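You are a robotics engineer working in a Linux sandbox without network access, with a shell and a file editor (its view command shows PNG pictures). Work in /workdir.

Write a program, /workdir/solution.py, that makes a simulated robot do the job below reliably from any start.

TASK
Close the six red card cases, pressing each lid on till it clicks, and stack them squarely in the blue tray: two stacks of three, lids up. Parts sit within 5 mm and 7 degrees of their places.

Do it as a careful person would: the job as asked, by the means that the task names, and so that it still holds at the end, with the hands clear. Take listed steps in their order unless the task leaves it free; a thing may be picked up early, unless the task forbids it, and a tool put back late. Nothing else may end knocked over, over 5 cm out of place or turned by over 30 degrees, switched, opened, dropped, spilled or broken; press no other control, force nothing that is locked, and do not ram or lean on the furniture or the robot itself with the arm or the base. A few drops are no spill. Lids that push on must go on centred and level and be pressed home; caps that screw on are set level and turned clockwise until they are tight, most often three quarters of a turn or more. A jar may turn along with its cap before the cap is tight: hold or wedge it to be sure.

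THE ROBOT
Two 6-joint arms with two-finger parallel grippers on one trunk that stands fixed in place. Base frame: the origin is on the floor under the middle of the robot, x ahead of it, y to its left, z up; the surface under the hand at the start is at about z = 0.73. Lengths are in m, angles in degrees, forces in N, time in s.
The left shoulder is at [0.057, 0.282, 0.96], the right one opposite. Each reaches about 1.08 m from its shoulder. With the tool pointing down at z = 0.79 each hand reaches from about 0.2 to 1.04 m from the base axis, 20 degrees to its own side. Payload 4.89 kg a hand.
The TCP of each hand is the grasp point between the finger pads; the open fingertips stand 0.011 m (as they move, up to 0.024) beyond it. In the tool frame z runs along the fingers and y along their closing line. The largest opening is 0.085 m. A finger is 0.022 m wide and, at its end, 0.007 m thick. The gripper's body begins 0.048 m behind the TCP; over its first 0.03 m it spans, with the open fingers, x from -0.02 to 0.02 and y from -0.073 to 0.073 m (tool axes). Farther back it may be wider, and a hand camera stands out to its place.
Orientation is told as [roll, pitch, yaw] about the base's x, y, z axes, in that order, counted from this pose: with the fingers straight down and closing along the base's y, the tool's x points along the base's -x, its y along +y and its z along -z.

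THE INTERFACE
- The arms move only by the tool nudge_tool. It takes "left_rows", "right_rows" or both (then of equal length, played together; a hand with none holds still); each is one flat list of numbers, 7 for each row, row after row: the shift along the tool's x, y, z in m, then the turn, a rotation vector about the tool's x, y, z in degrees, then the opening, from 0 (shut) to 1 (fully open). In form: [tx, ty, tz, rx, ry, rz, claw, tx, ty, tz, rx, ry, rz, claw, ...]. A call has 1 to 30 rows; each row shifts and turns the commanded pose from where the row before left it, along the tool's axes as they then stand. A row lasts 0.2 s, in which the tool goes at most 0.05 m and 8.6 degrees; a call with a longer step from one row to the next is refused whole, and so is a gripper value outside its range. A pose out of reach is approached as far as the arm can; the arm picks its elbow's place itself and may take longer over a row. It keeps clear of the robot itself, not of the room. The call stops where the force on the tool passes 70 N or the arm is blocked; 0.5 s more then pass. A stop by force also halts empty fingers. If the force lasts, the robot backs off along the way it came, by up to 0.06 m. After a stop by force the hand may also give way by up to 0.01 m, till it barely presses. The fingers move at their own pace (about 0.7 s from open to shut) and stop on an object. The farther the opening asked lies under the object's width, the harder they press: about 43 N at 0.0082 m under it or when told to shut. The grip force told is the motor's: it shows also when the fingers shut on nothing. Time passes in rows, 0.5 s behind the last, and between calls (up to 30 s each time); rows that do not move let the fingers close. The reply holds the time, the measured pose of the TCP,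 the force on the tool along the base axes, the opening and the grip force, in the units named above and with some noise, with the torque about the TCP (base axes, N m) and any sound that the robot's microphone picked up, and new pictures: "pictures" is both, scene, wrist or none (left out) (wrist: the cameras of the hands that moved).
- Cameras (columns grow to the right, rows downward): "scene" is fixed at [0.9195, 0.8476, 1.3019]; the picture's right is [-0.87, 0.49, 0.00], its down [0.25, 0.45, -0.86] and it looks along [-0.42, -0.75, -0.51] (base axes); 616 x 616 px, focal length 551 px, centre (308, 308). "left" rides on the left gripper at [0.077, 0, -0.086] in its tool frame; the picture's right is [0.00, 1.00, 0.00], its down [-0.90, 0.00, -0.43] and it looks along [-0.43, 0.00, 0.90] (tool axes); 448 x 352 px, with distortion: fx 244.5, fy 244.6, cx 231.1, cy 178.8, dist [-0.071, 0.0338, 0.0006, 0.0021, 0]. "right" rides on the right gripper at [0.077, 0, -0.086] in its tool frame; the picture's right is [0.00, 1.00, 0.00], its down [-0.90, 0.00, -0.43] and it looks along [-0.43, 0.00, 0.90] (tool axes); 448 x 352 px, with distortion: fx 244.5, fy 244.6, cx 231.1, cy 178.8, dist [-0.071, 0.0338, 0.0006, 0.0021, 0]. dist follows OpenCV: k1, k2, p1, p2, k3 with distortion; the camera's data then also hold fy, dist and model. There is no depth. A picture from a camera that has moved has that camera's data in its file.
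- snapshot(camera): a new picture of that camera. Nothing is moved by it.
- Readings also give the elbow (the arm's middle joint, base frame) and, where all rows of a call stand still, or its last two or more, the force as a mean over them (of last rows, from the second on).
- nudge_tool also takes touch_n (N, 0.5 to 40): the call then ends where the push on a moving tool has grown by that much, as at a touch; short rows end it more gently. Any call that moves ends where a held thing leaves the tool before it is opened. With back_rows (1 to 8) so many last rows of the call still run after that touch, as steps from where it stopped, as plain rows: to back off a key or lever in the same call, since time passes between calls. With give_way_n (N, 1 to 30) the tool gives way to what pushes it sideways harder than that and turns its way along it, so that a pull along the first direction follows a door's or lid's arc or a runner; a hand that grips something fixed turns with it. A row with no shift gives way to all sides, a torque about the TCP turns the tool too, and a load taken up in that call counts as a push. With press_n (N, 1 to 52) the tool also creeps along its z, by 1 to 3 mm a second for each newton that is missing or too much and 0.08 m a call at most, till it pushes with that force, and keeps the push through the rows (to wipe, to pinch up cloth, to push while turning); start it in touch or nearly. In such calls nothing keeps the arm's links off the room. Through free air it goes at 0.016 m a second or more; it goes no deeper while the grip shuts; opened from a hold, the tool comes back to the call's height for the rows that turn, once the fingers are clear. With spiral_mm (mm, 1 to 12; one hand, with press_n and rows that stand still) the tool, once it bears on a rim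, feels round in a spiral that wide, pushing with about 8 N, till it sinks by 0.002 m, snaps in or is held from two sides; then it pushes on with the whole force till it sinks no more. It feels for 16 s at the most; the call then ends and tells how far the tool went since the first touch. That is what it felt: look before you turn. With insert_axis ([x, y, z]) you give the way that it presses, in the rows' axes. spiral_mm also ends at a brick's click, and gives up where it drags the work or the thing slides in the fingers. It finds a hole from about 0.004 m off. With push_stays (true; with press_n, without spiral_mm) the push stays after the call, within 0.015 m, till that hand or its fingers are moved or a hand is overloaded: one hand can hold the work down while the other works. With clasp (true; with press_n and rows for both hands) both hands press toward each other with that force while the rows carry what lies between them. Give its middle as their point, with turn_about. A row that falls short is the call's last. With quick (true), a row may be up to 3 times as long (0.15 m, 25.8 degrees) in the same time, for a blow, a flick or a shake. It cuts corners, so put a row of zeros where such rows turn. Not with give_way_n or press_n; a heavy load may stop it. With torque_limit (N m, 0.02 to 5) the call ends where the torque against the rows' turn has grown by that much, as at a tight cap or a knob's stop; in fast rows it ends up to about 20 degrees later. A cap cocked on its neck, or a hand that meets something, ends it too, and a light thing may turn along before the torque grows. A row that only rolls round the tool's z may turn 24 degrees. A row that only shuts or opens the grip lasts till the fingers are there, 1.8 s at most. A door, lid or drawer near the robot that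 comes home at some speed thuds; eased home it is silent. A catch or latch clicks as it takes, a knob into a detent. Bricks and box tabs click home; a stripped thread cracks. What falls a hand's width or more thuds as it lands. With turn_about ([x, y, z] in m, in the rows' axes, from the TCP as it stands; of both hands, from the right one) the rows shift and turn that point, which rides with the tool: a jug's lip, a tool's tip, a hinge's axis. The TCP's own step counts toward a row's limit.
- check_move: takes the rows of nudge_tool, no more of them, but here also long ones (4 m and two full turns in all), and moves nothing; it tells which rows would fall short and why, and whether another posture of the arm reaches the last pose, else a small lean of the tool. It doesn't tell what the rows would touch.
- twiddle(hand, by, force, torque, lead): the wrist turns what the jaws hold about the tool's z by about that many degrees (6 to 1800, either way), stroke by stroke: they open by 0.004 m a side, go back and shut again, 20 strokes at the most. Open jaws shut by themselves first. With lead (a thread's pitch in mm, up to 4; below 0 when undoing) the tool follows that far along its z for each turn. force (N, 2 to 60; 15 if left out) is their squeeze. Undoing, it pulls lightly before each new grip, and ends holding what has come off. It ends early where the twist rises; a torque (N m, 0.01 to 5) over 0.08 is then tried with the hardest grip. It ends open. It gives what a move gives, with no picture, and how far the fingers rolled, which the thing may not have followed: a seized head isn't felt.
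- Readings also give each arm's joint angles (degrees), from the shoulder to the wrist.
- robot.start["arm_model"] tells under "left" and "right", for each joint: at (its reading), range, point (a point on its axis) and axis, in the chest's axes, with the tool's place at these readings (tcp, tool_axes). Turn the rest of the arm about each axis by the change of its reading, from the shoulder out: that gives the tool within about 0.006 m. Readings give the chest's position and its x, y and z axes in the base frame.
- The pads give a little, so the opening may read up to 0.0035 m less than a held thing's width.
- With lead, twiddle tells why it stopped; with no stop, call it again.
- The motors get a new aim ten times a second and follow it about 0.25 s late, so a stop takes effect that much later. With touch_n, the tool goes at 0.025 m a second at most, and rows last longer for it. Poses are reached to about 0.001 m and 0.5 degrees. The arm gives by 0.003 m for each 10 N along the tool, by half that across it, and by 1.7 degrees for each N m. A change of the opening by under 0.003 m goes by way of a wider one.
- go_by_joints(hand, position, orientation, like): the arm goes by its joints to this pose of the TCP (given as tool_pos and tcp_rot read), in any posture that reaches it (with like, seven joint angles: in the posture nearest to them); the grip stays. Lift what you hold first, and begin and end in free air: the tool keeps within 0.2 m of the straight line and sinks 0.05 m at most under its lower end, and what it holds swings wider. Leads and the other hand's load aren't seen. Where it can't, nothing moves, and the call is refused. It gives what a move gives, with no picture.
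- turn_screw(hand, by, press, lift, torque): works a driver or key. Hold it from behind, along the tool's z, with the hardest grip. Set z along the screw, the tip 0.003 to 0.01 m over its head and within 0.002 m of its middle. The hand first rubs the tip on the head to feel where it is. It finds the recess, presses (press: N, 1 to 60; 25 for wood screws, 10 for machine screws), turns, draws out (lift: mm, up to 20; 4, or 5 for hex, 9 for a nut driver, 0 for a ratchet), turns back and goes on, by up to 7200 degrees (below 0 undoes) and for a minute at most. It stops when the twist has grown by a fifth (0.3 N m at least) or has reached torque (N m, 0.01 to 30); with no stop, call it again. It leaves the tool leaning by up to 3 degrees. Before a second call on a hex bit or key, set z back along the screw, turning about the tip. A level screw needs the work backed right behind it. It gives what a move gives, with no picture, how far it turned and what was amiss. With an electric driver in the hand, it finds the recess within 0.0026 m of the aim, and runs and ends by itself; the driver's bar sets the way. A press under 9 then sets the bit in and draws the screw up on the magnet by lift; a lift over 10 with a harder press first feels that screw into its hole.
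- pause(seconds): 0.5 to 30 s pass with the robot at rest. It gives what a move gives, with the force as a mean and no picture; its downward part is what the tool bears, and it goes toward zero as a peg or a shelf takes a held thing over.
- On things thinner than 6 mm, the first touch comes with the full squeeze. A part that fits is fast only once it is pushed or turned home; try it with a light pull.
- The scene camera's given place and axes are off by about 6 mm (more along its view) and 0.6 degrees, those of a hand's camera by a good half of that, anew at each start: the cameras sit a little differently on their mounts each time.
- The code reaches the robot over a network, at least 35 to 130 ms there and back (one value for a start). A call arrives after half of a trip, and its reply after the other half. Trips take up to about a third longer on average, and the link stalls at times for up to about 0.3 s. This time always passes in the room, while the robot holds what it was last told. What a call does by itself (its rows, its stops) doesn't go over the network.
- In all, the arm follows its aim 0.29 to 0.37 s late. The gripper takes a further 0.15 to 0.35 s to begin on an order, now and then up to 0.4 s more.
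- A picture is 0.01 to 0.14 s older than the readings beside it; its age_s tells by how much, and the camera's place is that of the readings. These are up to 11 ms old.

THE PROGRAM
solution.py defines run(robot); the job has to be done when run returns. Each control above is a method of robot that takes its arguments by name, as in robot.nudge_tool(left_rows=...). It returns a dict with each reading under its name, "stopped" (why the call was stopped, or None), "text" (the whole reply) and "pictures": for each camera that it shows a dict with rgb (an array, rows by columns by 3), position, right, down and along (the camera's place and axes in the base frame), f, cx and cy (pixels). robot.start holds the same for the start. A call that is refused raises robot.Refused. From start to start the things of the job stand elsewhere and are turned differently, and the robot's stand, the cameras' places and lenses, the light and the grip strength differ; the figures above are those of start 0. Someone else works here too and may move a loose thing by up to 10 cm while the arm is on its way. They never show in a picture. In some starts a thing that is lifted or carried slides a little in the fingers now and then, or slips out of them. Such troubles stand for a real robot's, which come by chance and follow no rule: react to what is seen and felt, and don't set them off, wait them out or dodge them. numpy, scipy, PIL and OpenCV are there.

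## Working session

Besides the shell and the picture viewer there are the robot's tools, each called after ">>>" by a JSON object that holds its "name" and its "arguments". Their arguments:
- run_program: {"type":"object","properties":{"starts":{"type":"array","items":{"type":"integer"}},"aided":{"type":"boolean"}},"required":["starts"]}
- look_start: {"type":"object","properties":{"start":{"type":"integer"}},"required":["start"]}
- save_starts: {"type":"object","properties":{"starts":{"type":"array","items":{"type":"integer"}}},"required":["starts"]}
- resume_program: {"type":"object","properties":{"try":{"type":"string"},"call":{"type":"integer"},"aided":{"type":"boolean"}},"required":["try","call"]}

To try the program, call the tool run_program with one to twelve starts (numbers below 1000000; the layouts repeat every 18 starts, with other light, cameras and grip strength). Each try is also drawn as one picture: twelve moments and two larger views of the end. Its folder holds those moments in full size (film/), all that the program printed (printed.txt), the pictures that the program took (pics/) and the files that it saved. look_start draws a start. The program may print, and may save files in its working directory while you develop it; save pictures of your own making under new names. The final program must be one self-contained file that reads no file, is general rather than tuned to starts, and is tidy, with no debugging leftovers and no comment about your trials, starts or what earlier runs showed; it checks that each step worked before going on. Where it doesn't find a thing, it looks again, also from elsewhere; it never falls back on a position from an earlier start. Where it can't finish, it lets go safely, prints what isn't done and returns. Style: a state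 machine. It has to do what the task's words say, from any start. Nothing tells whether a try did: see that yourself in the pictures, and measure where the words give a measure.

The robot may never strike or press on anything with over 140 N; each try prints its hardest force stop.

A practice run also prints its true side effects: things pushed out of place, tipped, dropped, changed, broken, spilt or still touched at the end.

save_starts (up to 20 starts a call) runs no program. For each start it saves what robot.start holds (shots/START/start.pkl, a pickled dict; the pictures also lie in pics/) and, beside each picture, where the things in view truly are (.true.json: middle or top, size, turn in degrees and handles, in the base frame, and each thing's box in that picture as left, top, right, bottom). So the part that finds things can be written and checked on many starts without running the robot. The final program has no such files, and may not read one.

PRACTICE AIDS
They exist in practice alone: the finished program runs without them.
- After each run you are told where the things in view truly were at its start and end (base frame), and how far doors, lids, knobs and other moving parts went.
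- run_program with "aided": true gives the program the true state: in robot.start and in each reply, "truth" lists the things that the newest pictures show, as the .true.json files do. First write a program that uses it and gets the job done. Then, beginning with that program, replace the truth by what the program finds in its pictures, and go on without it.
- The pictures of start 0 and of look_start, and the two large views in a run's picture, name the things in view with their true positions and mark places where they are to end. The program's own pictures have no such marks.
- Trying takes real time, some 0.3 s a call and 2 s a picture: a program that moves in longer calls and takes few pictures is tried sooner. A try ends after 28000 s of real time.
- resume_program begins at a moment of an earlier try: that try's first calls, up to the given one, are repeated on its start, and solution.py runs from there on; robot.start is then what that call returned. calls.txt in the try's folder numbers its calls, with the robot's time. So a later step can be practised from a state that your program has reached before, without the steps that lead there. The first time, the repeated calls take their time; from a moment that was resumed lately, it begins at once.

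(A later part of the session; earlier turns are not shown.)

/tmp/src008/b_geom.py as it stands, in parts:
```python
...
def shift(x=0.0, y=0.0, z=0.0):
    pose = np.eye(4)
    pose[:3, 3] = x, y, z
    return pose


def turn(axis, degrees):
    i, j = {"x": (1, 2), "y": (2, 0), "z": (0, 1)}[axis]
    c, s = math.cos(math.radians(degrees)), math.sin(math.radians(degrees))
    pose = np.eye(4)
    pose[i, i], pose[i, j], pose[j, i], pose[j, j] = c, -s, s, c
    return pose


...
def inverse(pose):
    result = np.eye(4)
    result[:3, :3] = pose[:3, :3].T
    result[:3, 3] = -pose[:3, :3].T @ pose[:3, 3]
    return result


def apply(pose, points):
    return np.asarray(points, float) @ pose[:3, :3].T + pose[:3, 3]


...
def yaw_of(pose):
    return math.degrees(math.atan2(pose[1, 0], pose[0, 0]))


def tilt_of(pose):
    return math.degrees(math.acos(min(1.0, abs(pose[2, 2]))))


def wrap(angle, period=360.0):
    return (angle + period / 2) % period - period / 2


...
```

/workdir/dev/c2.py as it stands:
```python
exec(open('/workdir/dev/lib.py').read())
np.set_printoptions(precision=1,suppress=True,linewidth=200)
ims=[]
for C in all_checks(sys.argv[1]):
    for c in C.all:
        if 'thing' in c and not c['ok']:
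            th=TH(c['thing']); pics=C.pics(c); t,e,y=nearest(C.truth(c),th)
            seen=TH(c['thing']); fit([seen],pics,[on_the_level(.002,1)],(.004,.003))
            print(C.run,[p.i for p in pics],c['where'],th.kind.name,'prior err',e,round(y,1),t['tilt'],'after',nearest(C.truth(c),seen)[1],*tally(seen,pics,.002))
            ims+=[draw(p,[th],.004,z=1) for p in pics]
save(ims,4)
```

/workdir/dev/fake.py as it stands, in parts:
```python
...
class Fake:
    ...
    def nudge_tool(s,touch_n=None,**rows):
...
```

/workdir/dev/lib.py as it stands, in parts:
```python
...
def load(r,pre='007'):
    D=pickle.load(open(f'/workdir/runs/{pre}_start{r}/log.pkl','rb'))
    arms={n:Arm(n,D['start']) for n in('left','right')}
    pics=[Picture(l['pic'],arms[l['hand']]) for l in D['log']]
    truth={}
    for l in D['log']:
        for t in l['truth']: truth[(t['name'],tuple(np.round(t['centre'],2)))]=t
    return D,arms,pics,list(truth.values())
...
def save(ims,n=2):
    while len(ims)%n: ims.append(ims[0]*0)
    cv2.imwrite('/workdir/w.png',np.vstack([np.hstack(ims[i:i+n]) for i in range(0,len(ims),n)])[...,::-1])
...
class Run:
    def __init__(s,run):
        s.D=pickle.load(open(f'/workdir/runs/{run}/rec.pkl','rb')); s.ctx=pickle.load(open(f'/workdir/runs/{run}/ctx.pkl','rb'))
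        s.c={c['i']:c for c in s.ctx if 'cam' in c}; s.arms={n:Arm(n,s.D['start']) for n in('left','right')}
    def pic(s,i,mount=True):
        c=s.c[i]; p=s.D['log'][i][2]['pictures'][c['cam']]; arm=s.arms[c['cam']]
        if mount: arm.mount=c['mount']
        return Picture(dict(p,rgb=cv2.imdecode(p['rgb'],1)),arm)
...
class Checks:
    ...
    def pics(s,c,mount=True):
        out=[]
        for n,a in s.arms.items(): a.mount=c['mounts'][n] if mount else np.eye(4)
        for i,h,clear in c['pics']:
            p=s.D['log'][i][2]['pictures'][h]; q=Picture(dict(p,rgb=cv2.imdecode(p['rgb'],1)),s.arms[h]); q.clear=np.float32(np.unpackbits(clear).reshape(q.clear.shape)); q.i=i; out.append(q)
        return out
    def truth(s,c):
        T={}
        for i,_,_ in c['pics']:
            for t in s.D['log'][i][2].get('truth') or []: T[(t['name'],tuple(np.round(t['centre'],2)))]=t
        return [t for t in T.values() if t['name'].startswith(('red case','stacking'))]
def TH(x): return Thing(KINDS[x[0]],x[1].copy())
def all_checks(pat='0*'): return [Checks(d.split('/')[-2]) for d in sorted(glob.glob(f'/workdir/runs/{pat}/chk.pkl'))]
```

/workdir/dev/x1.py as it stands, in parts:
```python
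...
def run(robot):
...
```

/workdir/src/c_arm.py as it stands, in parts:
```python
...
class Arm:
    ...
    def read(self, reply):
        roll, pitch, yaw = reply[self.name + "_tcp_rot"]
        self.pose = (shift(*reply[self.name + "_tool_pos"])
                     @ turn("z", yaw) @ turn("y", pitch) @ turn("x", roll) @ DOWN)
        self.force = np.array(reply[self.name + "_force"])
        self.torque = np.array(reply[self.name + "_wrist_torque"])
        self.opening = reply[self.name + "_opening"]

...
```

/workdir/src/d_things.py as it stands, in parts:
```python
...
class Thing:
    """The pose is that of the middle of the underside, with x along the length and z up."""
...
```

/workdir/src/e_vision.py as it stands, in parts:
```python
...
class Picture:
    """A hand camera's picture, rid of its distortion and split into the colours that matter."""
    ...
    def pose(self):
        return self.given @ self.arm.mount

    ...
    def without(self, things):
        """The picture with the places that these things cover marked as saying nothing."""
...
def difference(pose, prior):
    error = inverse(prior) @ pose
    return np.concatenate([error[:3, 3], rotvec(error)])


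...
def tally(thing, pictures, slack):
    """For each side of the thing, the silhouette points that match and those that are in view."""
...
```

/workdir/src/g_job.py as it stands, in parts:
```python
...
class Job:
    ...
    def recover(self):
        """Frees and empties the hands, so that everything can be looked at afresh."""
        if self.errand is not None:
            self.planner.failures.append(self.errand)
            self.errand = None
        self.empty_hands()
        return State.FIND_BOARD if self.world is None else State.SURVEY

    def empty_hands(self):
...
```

```bash
cd /workdir && export OMP_NUM_THREADS=1; (python3 dev/c1.py 012_start72 012_start73 012_start74 & python3 dev/c1.py 012_start75 012_start76 012_start79; wait); cat > dev/c4.py <<'EOF'
exec(open('/workdir/dev/lib.py').read())
np.set_printoptions(precision=1,suppress=True,linewidth=200,floatmode='fixed',sign=' ')
for C in all_checks(sys.argv[1]):
    for c in C.all:
        if c['what']=='look_in_hand':
            th=TH(c['thing']); p,=C.pics(c); p=p.without([TH(x) for x in c['parts']+c['stacked']])
            seen=TH(c['thing'])
            fit([seen],[p],[np.array([0.01, 0.001, 0.004, 0.002, 0.06, 0.003])], (0.016, 0.006, 0.003, 0.002))
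            d=difference(seen.pose,th.pose); T=[t for t in C.truth(c) if ('lid' if th.kind is LID else 'base') in t['name']]
            def err(x):
                c=apply(x.pose,[0,0,.011]); t=min(T,key=lambda t:np.linalg.norm(c-t['centre'])); return (c-t['centre'])@x.pose[:3,:3]*1000*[np.sign(apply(inverse(x.pose),p.pose[:3,3])[0]),1,1],t['tilt']
            if len(sys.argv)>2 or np.any(np.abs(d[[0,2,4]])>[.002,.0025,.04]) or np.abs(err(th)[0]).max()>2.5: print(C.run[-2:],p.i,p.arm.name[0],th.kind.name[0],int(c['ok']),'d',np.r_[d[[0,2]]*1000,np.degrees(d[4])],'before',*err(th),'after',err(seen)[0],round(tilt_of(seen.pose),1),*[x.astype(int) for x in tally(seen,[p],.0015)])
EOF
python3 dev/c4.py '012*'
```

```text
72 77 r l 1 d [-1.7 -0.7  3.2] before [-0.5  0.3 -0.3] 4 after [-1.5  0.6 -1.1] 3.4 [  0  33  20  17] [  0  40  20  17]
72 98 r l 1 d [ 1.1  0.7 -2.9] before [-2.7 -0.1 -0.4] 3 after [-2.1 -0.5  0.4] 2.9 [  0  37  19  17] [  0  40  21  17]
72 209 r l 1 d [-0.9  0.1  2.9] before [ 0.2 -0.5 -0.4] 3 after [ 0.5 -0.4 -0.4] 3.1 [ 30   0  17   8] [ 40   0  17   8]
72 220 r l 1 d [ 0.9 -5.2 -1.6] before [ 0.6 -0.3  5.2] 2 after [ 0.1 -0.2  0.1] 1.8 [ 39   0  18   8] [ 40   0  18   9]
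72 266 l l 1 d [ 1.6 -3.9 -2.2] before [-0.6 -0.0  6.2] 0 after [ 0.7  0.1  2.3] 2.1 [ 40  19   8   4] [ 40  24   8   4]
72 286 l l 0 d [ 0.0  0.0  0.0] before [ 1.5  0.6  2.7] 8 after [ 1.5  0.6  2.7] 0.0 [ 0  0  0  1] [ 40   0  10   3]
73 95 l l 1 d [ 2.8 -2.2  0.6] before [ 2.3  0.5  2.7] 1 after [-0.6  0.0  0.5] 0.4 [ 37   0  12  22] [ 40   0  15  22]
73 166 l l 1 d [-2.9 -3.9  1.9] before [ 1.7  0.0  4.1] 1 after [-0.9  0.4  0.2] 1.6 [  0  39  12  12] [  0  40  16  16]
73 300 l l 1 d [ 1.4 -4.7  2.0] before [ 1.2  0.1  5.2] 2 after [-0.6 -0.0  0.6] 1.9 [ 40   7  14  15] [ 40   7  14  15]
73 318 l l 1 d [-1.1 -5.1  2.0] before [-1.2 -0.3  4.8] 2 after [-0.5 -0.7 -0.4] 1.9 [ 39   3  15  14] [ 40   3  15  14]
73 429 l c 1 d [ 0.3 -8.7 -0.1] before [-0.8  0.2  7.8] 1 after [-1.1 -0.1 -0.9] 0.2 [ 40  40  16  25] [ 40  40  16  26]
74 222 r l 1 d [-2.1  2.1 -0.4] before [-1.1 -0.3 -1.9] 2 after [ 1.1  0.3  0.1] 0.7 [ 40   0  16   6] [ 40   0  16   7]
74 232 r l 1 d [ 0.9 -6.4 -1.4] before [ 1.9  0.9  5.5] 2 after [ 1.2  0.6 -1.0] 1.8 [ 40  40  16   4] [ 40  40  16   4]
74 266 l l 1 d [ 0.8 -4.2  5.0] before [-1.8 -0.2  3.5] 7 after [ 0.0 -0.9 -0.7] 4.8 [ 21  33  22  13] [ 40  40  22  13]
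74 293 l l 1 d [-1.0 -2.8 -0.1] before [-0.2  0.3  2.2] 0 after [-1.2  0.6 -0.6] 0.1 [ 40  40  22  16] [ 40  40  22  18]
74 421 r l 1 d [ 1.4 -0.5  4.0] before [-1.3  0.4 -6.3] 16 after [ 1.3  1.4 -6.8] 4.1 [  0  40  11  13] [ 40  40  27  18]
74 434 r l 1 d [-1.5  4.9  5.6] before [ 0.9  1.2 -7.1] 11 after [ 0.7  1.3 -2.2] 6.0 [  0  40  17  16] [  0  40  22  16]
74 528 r c 1 d [-0.9 -8.5 -0.1] before [-0.8  0.1  6.9] 1 after [ 0.1 -1.1 -1.6] 0.2 [ 36  40  17  24] [ 40  40  17  24]
75 81 l l 1 d [-1.7  2.6  2.9] before [ 0.9  0.2 -1.7] 2 after [-0.3  0.5  0.9] 2.7 [  0  36  21  19] [  0  40  21  19]
75 123 r l 1 d [-1.4 -1.8  4.6] before [-1.0 -0.1  1.3] 5 after [-1.4  0.9 -0.7] 4.5 [  0  36  19  18] [  0  40  19  18]
75 174 l l 1 d [ 0.1 -0.1 -3.8] before [-0.9  0.5  0.5] 3 after [-1.5  0.3  0.5] 3.5 [ 40  34  21  16] [ 40  40  21  16]
75 269 l l 1 d [ 1.0  0.5 -2.8] before [-1.8 -0.4 -0.5] 3 after [-1.4 -0.2  0.1] 3.0 [ 40  40  21  17] [ 40  40  21  17]
75 354 r c 1 d [ 2.5 -1.0  0.0] before [ 2.0  0.1  0.5] 0 after [-0.4  1.5 -0.5] 0.5 [ 37   0  18  18] [ 40   0  18  20]
75 392 r c 1 d [ 2.0 -1.0 -0.2] before [ 0.8 -0.1 -0.3] 1 after [-1.2  1.2 -1.4] 0.3 [ 35   0  18  18] [ 40   0  18  19]
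76 79 r l 1 d [ 1.3  1.4 -0.0] before [-0.9 -0.4 -2.5] 0 after [ 0.4 -0.0 -1.1] 0.3 [ 33  39  20  18] [ 33  40  20  18]
79 94 r l 1 d [-0.3 -0.6  2.9] before [-0.2 -0.3  0.1] 3 after [ 0.1 -2.0 -0.5] 3.0 [  0  36  16  20] [  0  40  16  20]
79 104 r l 1 d [ 0.9  0.5 -3.1] before [-0.8 -1.6 -0.6] 3 after [-0.4 -1.8 -0.1] 3.1 [  0  39  17  21] [  0  40  17  21]
79 114 r l 1 d [ 0.4 -0.1 -2.5] before [-0.4 -1.6 -0.6] 2 after [-0.4 -1.4 -0.7] 2.5 [  0  38  16  21] [  0  40  16  21]
79 253 r l 1 d [ 2.5 -0.2  0.0] before [ 0.4  0.3  0.1] 0 after [-2.1  1.1 -0.1] 0.3 [ 34   0  20  16] [ 40   0  20  16]
79 339 l l 1 d [-0.3 -0.8  3.6] before [-0.8  0.1  0.1] 3 after [-1.2  0.1 -0.6] 3.7 [ 39  18   9  20] [ 40  18  10  20]
79 475 r c 1 d [-2.2 -1.1  0.4] before [-1.4  0.3 -0.3] 0 after [ 0.7  0.4 -1.4] 0.8 [ 28  28  20  17] [ 40  28  20  17]
```

```bash
cd /workdir && cat > dev/x1.py <<'EOF'
import numpy as np
from scipy.spatial.transform import Rotation as R
def run(robot):
    r=robot.start; np.set_printoptions(precision=1,suppress=True,floatmode='fixed')
    M=R.from_euler('xyz',r['right_tcp_rot'],degrees=True).as_matrix()@np.diag([-1,1,-1.])
    p0=np.array(r['right_tool_pos'])
    def mv(*d,n=1):
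        return robot.nudge_tool(right_rows=[*map(float,M.T@np.array(d)/1000/n),0,0,0,0]*n+[0]*7*3)
    def test(name,d,k):
        out=[]
        for i in range(k):
            r=mv(*d); out.append('%.1f/%.1f'%(r['right_force'][2],-np.dot(r['right_force'][:2],d[:2])/np.hypot(*d[:2])))
        print(name,(np.array(r['right_tool_pos'])-p0)*1000,' '.join(out),r['right_wrist_torque'])
    test('x only',(1,0,0),8); mv(-4,0,0,n=2)
    test('y only',(0,1,0),8); mv(0,-4,0,n=2)
    mv(0,0,-2.5); test('diag deeper',(1,1,0),7); mv(-4,-4,0,n=2)
    mv(0,0,4); test('diag shallower',(1,1,0),7); mv(-4,-4,0,n=2)
    mv(0,0,-1.5); test('diag',(1,1,0),7); mv(-4,-4,0,n=2)
    test('fast',(6.5,6.5,0),1)
EOF
cp dev/x1.py solution.py
```

```text
(no output)
```

>>> {"name": "resume_program", "arguments": {"try": "012_start72", "call": 74}}

```text
start 72: the program ran to its end; ended at 192 s after 46 calls; force stops 0; side effects: batch lid is still touched; picture: runs/014_start72/film.png
truly, at the start (base frame, m): red case base middle [0.568, 0.108, 0.753], turned -57.0 degrees; red case base middle [0.703, 0.367, 0.753], turned 87.0 degrees; red case base middle [0.585, -0.038, 0.753], turned 6.0 degrees; red case base middle [0.559, -0.425, 0.753], turned 82.0 degrees; red case base middle [0.704, -0.198, 0.753], turned 94.0 degrees; red case base middle [0.816, -0.355, 0.753], turned -88.0 degrees; red case lid middle [0.588, 0.44, 0.753], turned 108.0 degrees; red case lid middle [0.703, 0.208, 0.753], turned 92.0 degrees; red case lid middle [0.817, 0.365, 0.753], turned -88.0 degrees; red case lid middle [0.575, -0.18, 0.753], turned 16.0 degrees; red case lid middle [0.703, -0.357, 0.753], turned -93.0 degrees; red case lid middle [0.818, -0.195, 0.753],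 turned 88.0 degrees; closing kit board middle [0.708, 0.005, 0.748], turned -90.0 degrees; stacking tray middle [0.748, 0.005, 0.749], turned -90.0 degrees
truly, at the end (base frame, m): red case base middle [0.568, 0.108, 0.753], turned -57.0 degrees; red case base middle [0.703, 0.367, 0.753], turned 87.0 degrees; red case base middle [0.585, -0.038, 0.753], turned 6.0 degrees; red case base middle [0.559, -0.425, 0.753], turned 82.0 degrees; red case base middle [0.704, -0.198, 0.753], turned 94.0 degrees; red case base middle [0.82, -0.341, 0.753], turned -88.0 degrees; red case lid middle [0.588, 0.44, 0.753], turned 108.0 degrees; red case lid middle [0.703, 0.208, 0.753], turned 92.0 degrees; red case lid middle [0.819, -0.341, 0.779], turned 92.0 degrees; red case lid middle [0.575, -0.18, 0.753], turned 16.0 degrees; red case lid middle [0.703, -0.357, 0.753], turned -93.0 degrees; red case lid middle [0.806, -0.195, 0.753], turned 88.0 degrees; reject base with a missing corner middle [0.42, 0.71, 0.861], turned 98.0 degrees; stacking tray middle [0.748, 0.005, 0.749], turned -90.0 degrees; closing kit board middle [0.708, 0.005, 0.748], turned -90.0 degrees
x only [ 6.9 -0.2  2.4] -0.7/0.8 0.0/-0.8 0.2/-0.0 -1.1/0.8 5.1/0.4 5.7/-0.6 4.6/-0.2 3.9/0.4 [-0.29, 0.19, 0.01]
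y only [ 2.5  7.4 -0.2] -0.2/0.3 0.3/0.1 0.2/-0.0 -1.0/0.5 -0.6/0.4 -0.5/-0.6 -0.6/-0.6 -0.2/-0.2 [0.0, 0.01, -0.01]
diag deeper [ 9.7 10.6 -3.7] -0.1/0.1 0.0/-0.9 0.0/-0.1 0.0/-1.1 0.5/0.6 0.4/0.1 0.5/-0.8 [-0.01, 0.02, 0.0]
diag shallower [11.9 14.6  1.1] -0.2/-0.5 0.2/-0.4 0.4/-0.6 0.5/-0.4 -0.4/-0.8 0.2/-0.8 1.5/-0.0 [-0.05, 0.02, -0.02]
diag [15.7 17.6  0.0] 0.0/-0.4 -0.3/0.1 0.4/-0.7 2.6/0.4 2.7/-0.4 2.6/0.5 0.5/-0.8 [-0.09, 0.07, -0.01]
fast [17.5 19.4  0.3] 1.0/0.1 [-0.05, -0.01, 0.01]
```

```bash
cd /workdir && cat > dev/sh.sh <<'EOF'
awk -v a=$2 -v b=$3 '{n=($1==">>")?$2:$1} n>=a && n<=b' /tmp/l$1.txt | sed 's/changed by as much as was asked/TOUCH/; s/  */ /g; s/<genexpr>.//; s/recover.empty_hands.put_on_board/rec/' | cut -c1-${4:-150}
EOF
sh dev/sh.sh 76 270 279; echo; sh dev/sh.sh 73 115 119; echo; sh dev/sh.sh 74 69 72;  sh dev/sh.sh 74 109 118; export OMP_NUM_THREADS=1; python3 dev/b2.py 012_start73 23; python3 dev/b2.py 012_start72 380; sed -i 's/,z=1) for p in pics\]/,z=1) for p in pics if c["what"]=="confirm"]/' dev/c2.py; python3 dev/c2.py '012*'
```

```text
270 stack/sight l 13 t 445.4 [892.1 111.4 817.9] err [ 1.5 -1.9 -2.2] F [-0.5 -0.3 0.1] T [-0.03, 0.01, -0.02] 0.0798 
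271 stack/sight/look pic left
272 stack/sight l 5 t 447.2 [768.3 117.0 818.9] err [-0.3 3.5 -1.2] F [ 0.0 0.1 -0.7] T [0.01, 0.01, -0.04] 0.0798 
273 stack/sight/look pic left
274 stack/set_down/travel l 2 t 448.5 [749.7 112.1 812.9] err [ 0.6 -1.1 -0.2] F [-0.5 0.0 0.1] T [-0.02, -0.01, -0.02] 0.0798 
275 stack/set_down/settle l 2 t 449.6 [749.4 110.1 787.6] err [ 0.3 -3.1 0.5] F [-0.8 0.1 -0.9] T [0.01, -0.01, 0.04] 0.0798 
276 stack/set_down/settle l 2 t 450.8 [748.7 113.9 787.6] err [-0.4 0.7 0.5] F [-0.1 -0.2 0.0] T [-0.01, -0.03, 0.0] 0.0798 
277 stack/set_down/settle l 2 t 451.9 [748.7 113.9 787.5] err [-0.4 0.7 0.4] F [-0.4 0.3 -0.6] T [0.02, 0.01, 0.01] 0.0798 
278 stack/set_down/feel l 13 t 453.9 [747.9 114.3 779.6] err [-1.2 1.1 11.5] F [ 0.7 -0.1 -0.2] T [-0.01, -0.03, 0.01] 0.0798 7 (left): TOUCH; 
279 stack/set_down l 1 t 454.8 [749.8 115.0 814.9] err [0.7 1.8 1.8] F [-0.2 0.1 0.6] T [-0.02, 0.01, -0.03] 0.0798 
 >> 279 STACK: the case does not come to rest at its place

115 hand_over/travel r 17 t 206.1 [589.6 12.3 895.7] err [-0.2 -0.5 -1.2] F [-0.4 0.0 0.6] T [-0.01, 0.0, -0.01] 0.0852 
116 hand_over r 3 t 207.5 [600.0 51.6 884.3] err [-0.3 -0.9 0.2] F [-0.6 -0.2 0.4] T [0.01, 0.03, -0.02] 0.0852 
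117 hand_over/look pic right
118 hand_over/settle r 2 t 209.0 [608.2 73.9 873.8] err [ 0.2 -0.4 -0.3] F [-0.6 0.6 -0.7] T [0.0, -0.03, 0.0] 0.0852 
 >> 118 HAND_OVER: out of reach
119 recover/empty_hands r 2 t 210.2 [596.0 27.5 887.7] err [0.1 0.0 0.2] F [ 0.5 -0.5 1.2] T [0.02, 0.0, 0.0] 0.0852 

69 pick/straddle/feel l 14 t 122.0 [854.0 375.1 760.8] err [-2.0 -0.7 -1.1] F [-0.2 0.5 0.3] T [-0.01, -0.01, 0.01] 0.0853 
70 pick/take/grip l 1 t 124.0 [854.1 375.0 761.1] err [-0.4 -0.3 0.0] F [ 0.7 -0.2 0.4] T [0.0, 0.01, 0.01] 0.0801 
71 pick l 2 t 125.2 [854.5 375.4 808.6] err [0.3 0.3 0.5] F [0.5 0.4 0.1] T [0.02, 0.0, -0.03] 0.0712 
72 hand_over/travel l 17 t 126.2 [853.9 375.7 823.5] err [136.2 299.3 -76.5] F [-0.2 -0.2 -0.1] T [0.0, -0.01, 0.0] 0.0 3 (left): the held thing left 
 >> 72 HAND_OVER: the upturned lid slipped out of the left hand
109 pick/straddle/feel r 14 t 182.2 [ 750.3 -342.3 761.9] err [-0.8 1.1 -0.0] F [-0.8 0.1 -0.3] T [-0.02, 0.01, 0.03] 0.0852 
110 pick/take/grip r 1 t 184.2 [ 750.1 -342.2 762.7] err [-0.4 0.4 0.8] F [ 0.9 0.8 -1.1] T [-0.01, 0.01, 0.01] 0.0798 
111 pick r 2 t 185.3 [ 750.6 -342.7 808.5] err [ 0.4 -0.4 -1.0] F [ 0.7 -0.2 -0.5] T [-0.01, 0.01, 0.0] 0.0798 
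112 hand_over/travel r 26 t 191.3 [716.3 37.2 899.7] err [-1.5 1.1 -0.3] F [ 0.6 -0.6 0.2] T [0.01, 0.03, 0.0] 0.0798 
113 hand_over/travel l 13 t 194.6 [771.5 138.0 894.9] err [-2.2 1.4 -0.9] F [-0.9 0.0 0.5] T [0.0, -0.01, -0.01] 0.0853 
114 hand_over l 3 t 196.0 [751.7 100.0 884.8] err [-1.4 -1.0 1.4] F [-0.7 -0.5 0.3] T [-0.02, -0.01, -0.02] 0.0853 
115 hand_over/look pic left
116 hand_over/settle l 2 t 197.2 [741.4 78.8 876.9] err [ 0.3 0.6 -0.1] F [ 0.5 0.5 -0.1] T [0.02, 0.02, 0.0] 0.0853 
117 hand_over/feel l 15 t 200.1 [735.8 65.0 872.8] err [5.3 5.0 2.2] F [-0.6 0.8 -0.3] T [0.01, -0.01, 0.0] 0.0853 11 (left): TOUCH; 
 >> 117 HAND_OVER: a finger met the lid
118 recover/empty_hands l 2 t 201.2 [759.5 107.0 887.9] err [-0.2 0.5 0.6] F [-0.6 -0.2 0.1] T [0.01, 0.01, 0.0] 0.0853 
012_start73 23 14 cal False found 12 truth 12 {'base': 5, 'lid': 4, 'upturned lid': 3}
     upturned lid [ 781.2 -343.7  740.6] tilt 9.1 | true red case base 9 [ 2.2 -1.4 -0.5] -0.2 match 0.48 open 0.72 div 0.18
012_start72 380 14 cal True found 8 truth 12 {'base': 3, 'lid': 5, 'upturned lid': 0}
    MISSED red case lid [0.595, -0.019, 0.775] 0
012_start72 [286] close/sight lid prior err [-0.6  1.5  2.7] 0.2 8 after [-2.2  0.5  2.7] [ 0. 29. 12. 13.] [40. 40. 25. 16.]
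012_start73 [245] pick/straddle base prior err [ 2.3 -2.  -0.5] -0.3 9 after [ 1.9 -1.1 -0.4] [ 0. 28. 37. 24.] [40. 40. 40. 35.]
012_start74 [342] pick/straddle base prior err [-61.1  49.4   4.5] 12.8 6 after [-61.1  49.4   4.5] [0. 0. 0. 0.] [40. 40. 40. 40.]
```

```bash
cd /workdir && cat > dev/v.py <<'EOF'
# show recorded pictures: RUN:i ...
exec(open('/workdir/dev/lib.py').read())
ims=[]; D={}
for spec in sys.argv[2:]:
    run,i=spec.split(':')
    if run not in D: D[run]=pickle.load(open(f'/workdir/runs/{run}/rec.pkl','rb'))
    rep=D[run]['log'][int(i)][2]; p,=rep['pictures'].values(); im=np.uint8(255*(cv2.imdecode(p['rgb'],1)/255)**.7); cv2.putText(im,spec[-6:],(2,14),0,.5,(255,255,0)); ims.append(im)
save(ims,int(sys.argv[1]))
EOF
python3 - <<'EOF'
import pickle
for run,i,c in(('012_start74',115,(.72,.04)),('012_start76',273,(.75,.11)),('012_start76',271,(.89,.11))):
    rep=pickle.load(open(f'/workdir/runs/{run}/rec.pkl','rb'))['log'][i][2]
    print([(t['name'],t['centre'],t['yaw'],t['tilt']) for t in rep['truth'] if t['centre'][2]>.78 or 'tray' in t['name']])
EOF
python3 dev/v.py 3 012_start74:115 012_start73:245 012_start76:271 012_start76:273 012_start72:286 012_start74:421; OMP_NUM_THREADS=1 python3 - <<'EOF'
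exec(open('/workdir/dev/lib.py').read())
np.set_printoptions(precision=1,suppress=True,linewidth=200)
for C in all_checks('012*'):
    for c in C.all:
        if c['what']=='confirm' and c['where'].startswith('stack'):
            th=TH(c['thing']); a=TH(c['after']['thing']); T=[t for t in C.truth(c) if ('tray' in t['name'])==(th.kind is TRAY)]
            def err(x):
                p=apply(x.pose,[0,0,.007 if x.kind is TRAY else .014]); t=min(T,key=lambda t:np.linalg.norm(p-t['centre'])); return np.r_[(p-t['centre'])[:2]*1000,wrap(yaw_of(x.pose)-t['yaw'],180)]
            if C.run[-2:] in('76','74'): print(C.run[-2:],c['pics'][0][0],c['pics'][0][1][0],c['where'],th.kind.name,err(th),err(a),th.pose[:3,3]*1000)
EOF
```

```text
[('red case lid', [0.726, 0.054, 0.868], -119.0, 73), ('stacking tray', [0.798, 0.055, 0.749], -90.0, 0)]
[('red case base', [0.766, 0.117, 0.805], 179.0, 0), ('red case lid', [0.766, 0.117, 0.808], 0.0, 0), ('stacking tray', [0.748, 0.055, 0.749], -90.0, 0)]
[('red case base', [0.89, 0.111, 0.804], 180.0, 0), ('red case lid', [0.89, 0.111, 0.806], 0.0, 0), ('stacking tray', [0.748, 0.055, 0.749], -90.0, 0)]
74 476 r stack/sight tray [-0.9  0.5  0.1] [-0.7  1.1 -0. ] [800.1  56.5 742. ]
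74 484 r stack stacked case [-0.7  0.1 -0. ] [-1.   1.2 -0.1] [800.3  -0.9 747.7]
74 495 l stack/sight tray [-0.7  1.1 -0. ] [-0.2  0.3 -0.1] [800.3  57.1 742. ]
74 503 l stack stacked case [-0.1 -0.7 -0.1] [ 0.  -0.3 -0.2] [800.9 114.3 747.7]
74 511 l stack/sight stacked case [ 0.  -0.3 -0.2] [ 0.7 -0.1 -0.2] [801.  114.7 747.7]
74 519 l stack stacked case [-0.1 -1.7 -0.1] [-0.2 -0.7 -0.2] [800.9 114.3 772.7]
74 528 r stack/sight stacked case [-1.   1.2 -0.1] [-0.8  1.1 -0.1] [800.    0.2 747.7]
74 539 r stack stacked case [-1.3  1.3 -0.1] [-1.   1.2 -0.1] [800.7  -1.7 772.7]
74 548 r stack/sight stacked case [-1.   1.2 -0.1] [-0.9  1.2 -0.1] [801.   -1.8 772.7]
74 559 r stack stacked case [-1.3 -0.7 -0.1] [-0.9  1.3 -0.1] [800.7  -1.7 797.7]
74 569 l stack/sight stacked case [-0.2 -0.7 -0.2] [-0.5 -0.4 -0.4] [800.8 115.3 772.7]
74 578 l stack stacked case [ 0.9  1.3 -0.1] [0.5 0.8 0. ] [800.9 114.3 797.7]
76 252 l stack/sight tray [-0.2  1.  -0.2] [ 0.   0.5 -0.1] [747.8  56.  742. ]
76 261 l stack stacked case [-2.1  0.5 -0.1] [-1.5  0.4  0. ] [747.9  -2.5 747.7]
76 271 l stack/sight tray [ 0.   0.5 -0.1] [0.2 0.2 0. ] [748.   55.5 742. ]
76 323 l stack/sight tray [-0.1  0.2 -0.2] [ 0.1  0.1 -0. ] [747.9  55.2 742. ]
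76 334 l stack stacked case [-0.8  1.1  1. ] [-0.5  0.7  0.8] [748.2 113.1 747.7]
76 343 l stack/sight stacked case [-0.6  1.5 -0.1] [0.1 0.8 0. ] [749.4  -1.5 747.6]
76 352 l stack stacked case [-3.9 -0.9 -0. ] [-1.1 -0.2 -0.1] [748.1  -2.9 772.7]
76 364 r stack/sight stacked case [-0.5  0.7  0.8] [-0.6  0.9  0.8] [748.5 112.7 747.7]
76 375 r stack stacked case [-2.8 -1.9 -0. ] [-2.  -0.  -0.2] [748.2 113.1 772.7]
76 384 r stack/sight stacked case [-1.1 -0.2 -0.1] [-1.6  0.6 -0.1] [750.9  -2.2 772.7]
76 394 r stack stacked case [ 2.1  0.1 -0. ] [ 0.   0.7 -0. ] [748.1  -2.9 797.7]
76 403 r stack/sight stacked case [-2.  -0.  -0.2] [-1.8  0.2 -0.2] [749.  115.  772.7]
76 412 r stack stacked case [-0.8 -1.9 -0. ] [-0.9  0.7  0.1] [748.2 113.1 797.7]
```

View /workdir/w.png

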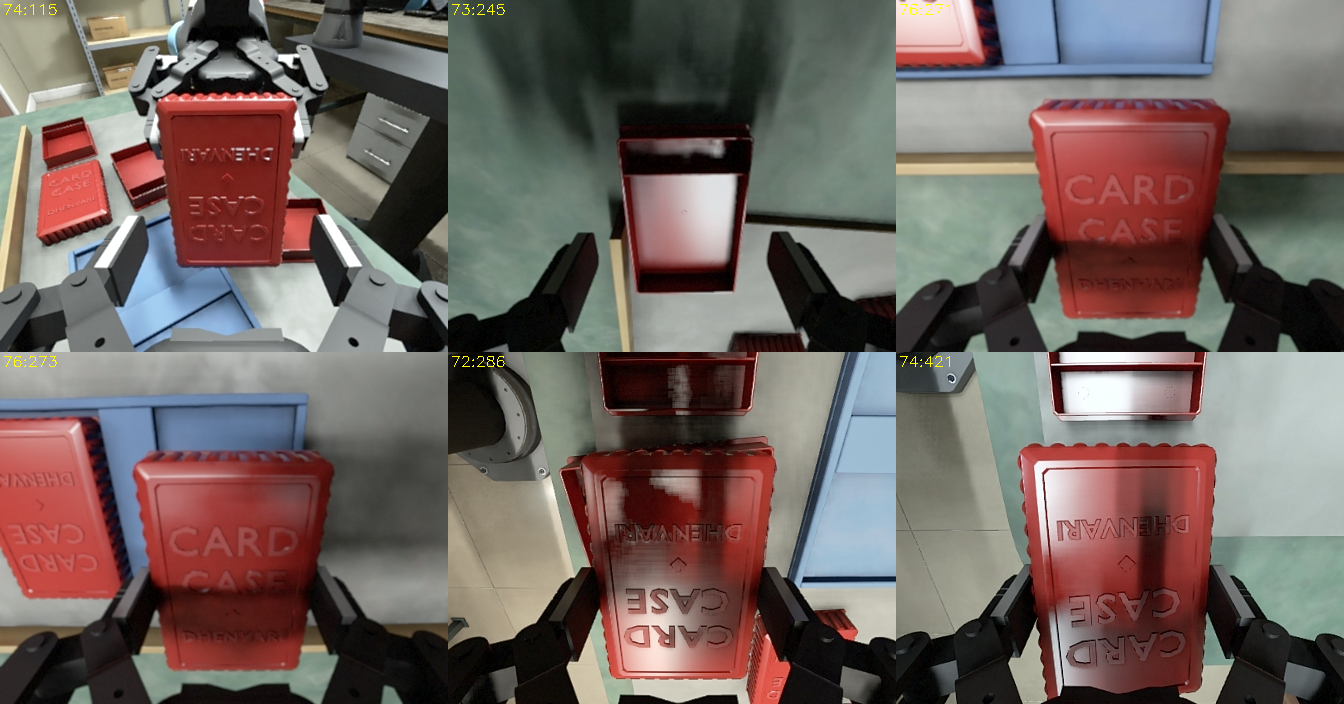

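```bash
cd /workdir && cat > dev/c6.py <<'EOF'
exec(open('/workdir/dev/lib.py').read())
np.set_printoptions(precision=1,suppress=True,linewidth=200,floatmode='fixed',sign=' ')
def in_hand(part,picture,others):
    picture=picture.without(others); cv2.fillPoly(picture.clear,[GRIPPER],1); picture.clear[-3:]=0
    best=[]
    for pivot in (0,-10,10):
        seen=Thing(part.kind,part.pose@shift(z=.013)@turn('y',pivot)@shift(z=-.013))
        fit([seen],[picture],[np.array([0.006,0.001,0.005,0.003,0.1,0.004])],(0.012,0.006,0.003,0.002))
        h,v=tally(seen,[picture],.001); best.append((h.sum()-.5*v.sum()+4*(pivot==0),seen,h,v))
    return max(best,key=lambda b:b[0])
R={1:[],2:[]}
for C in all_checks(sys.argv[1]):
    for c0,c in zip(C.all,C.all[1:]):
        if c0['what']=='look_in_hand' and c['what']=='confirm':
            pics=C.pics(c)
            for k,p in enumerate(pics):
                p.clear=Picture(dict(C.D['log'][p.i][2]['pictures'][p.arm.name],rgb=np.zeros((352,448,3))),p.arm).clear
                a=p.arm; j=[q for q in range(p.i) if C.D['log'][q][0]=='nudge_tool']; a.read(C.D['log'][j[-1]][2]); now=a.pose
                a.read(C.D['log'][[q for q in j if q<c0['pics'][0][0]][-1]][2]); th=TH(c0['thing']); th.pose=now@inverse(a.pose)@th.pose
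                s,seen,h,v=in_hand(th,p,[TH(x) for x in c['parts']+c['stacked']])
                T=[t for t in C.D['log'][p.i][2]['truth'] if ('lid' if th.kind is LID else 'base') in t['name']]
                cc=apply(seen.pose,[0,0,.011]); t=min(T,key=lambda t:np.linalg.norm(cc-t['centre'])); e=(cc-t['centre'])*1000
                R[k+1].append((C.run+a.name,e,seen.pose[:3,:3]*[np.sign(apply(inverse(seen.pose),p.pose[:3,3])[0]),1,1],tilt_of(seen.pose)-t['tilt'],h,v,p.i,th.kind.name,t['tilt']))
off={g:np.median([x[1] for x in R[1]+R[2] if x[0]==g],axis=0)*[1,1,0] for g in {x[0] for x in R[1]}}
for k,L in R.items():
    E=np.array([[*(x[1]-off[x[0]])@x[2],x[3]] for x in L]); print(k,len(E),'mean',E.mean(0),'sd',E.std(0),'hits',np.mean([x[4] for x in L],0),np.mean([x[5] for x in L],0),'min match',np.sort([x[4].sum()/x[5].sum() for x in L])[:6]*100)
    for e,x in zip(E,L):
        if np.abs(e).max()>2.2: print('  ',x[0],x[6:],e,x[4],x[5])
EOF
export OMP_NUM_THREADS=1; python3 dev/c6.py '012*'; python3 - <<'EOF'
exec(open('/workdir/dev/lib.py').read())
C=Checks('012_start73'); c=[c for c in C.all if c['what']=='confirm' and c['pics'][0][0]==245][0]; p,=C.pics(c); print(p.rgb[116:146:2,235].round().T)
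EOF
```

```text
1 96 mean [-0.4  0.1 -0.7 -0.1] sd [ 0.9  0.5  0.7  1.6] hits [ 33.9  31.4  32.9  29.4] [ 38.7  36.0  39.0  36.4] min match [ 58.1  59.4  61.3  63.6  64.1  72.7]
   012_start74right (421, 'lid', 16) [ 0.5  1.5 -4.1 -8.9] [ 20.0  39.0  16.0  18.0] [ 40.0  40.0  40.0  40.0]
   012_start74right (434, 'lid', 11) [-0.1  1.5 -3.9 -8.6] [ 27.0  32.0  15.0  24.0] [ 40.0  40.0  40.0  40.0]
   012_start74right (448, 'lid', 9) [ 6.9  1.0 -2.3 -8.7] [ 23.0   0.0  39.0  33.0] [ 40.0   4.0  40.0  40.0]
2 96 mean [ 0.1  0.1 -0.6 -0.2] sd [ 1.4  0.5  0.7  1.5] hits [ 16.3  18.5  30.1  28.5] [ 18.3  19.5  36.6  35.5] min match [ 52.2  55.8  59.5  63.6  65.6  68.6]
   012_start72left (280, 'lid', 8) [-2.6 -0.4 -0.1 -1.0] [ 38.0   0.0  27.0  24.0] [ 38.0   0.0  29.0  31.0]
   012_start74left (268, 'lid', 6) [ 1.9 -0.8 -1.3 -5.0] [  0.0   0.0  33.0  33.0] [  0.0   0.0  40.0  37.0]
   012_start74right (423, 'lid', 13) [ 7.7  1.2 -2.9 -5.3] [ 21.0   0.0  31.0  28.0] [ 40.0   2.0  40.0  40.0]
   012_start74right (436, 'lid', 9) [ 7.2  1.2 -1.8 -8.2] [ 24.0   0.0  35.0  34.0] [ 40.0   4.0  40.0  40.0]
   012_start74right (450, 'lid', 9) [ 6.4  1.1 -2.4 -8.7] [ 22.0   0.0  39.0  32.0] [ 40.0   4.0  40.0  40.0]
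   012_start76right (405, 'case', 0) [-0.4  0.4 -2.2  2.9] [  5.0  24.0  23.0  14.0] [  7.0  40.0  40.0  24.0]
[[ 1.  2.  1.  2.  3.  4.  5.  3.  2.  4. 13. 60. 92. 95. 98.]
 [ 3.  2.  2.  2.  1.  0.  1.  0.  1.  1.  1. 28. 60. 71. 76.]
 [ 2.  2.  1.  2.  0.  0.  0.  0.  1.  1.  1. 29. 62. 74. 79.]]
```

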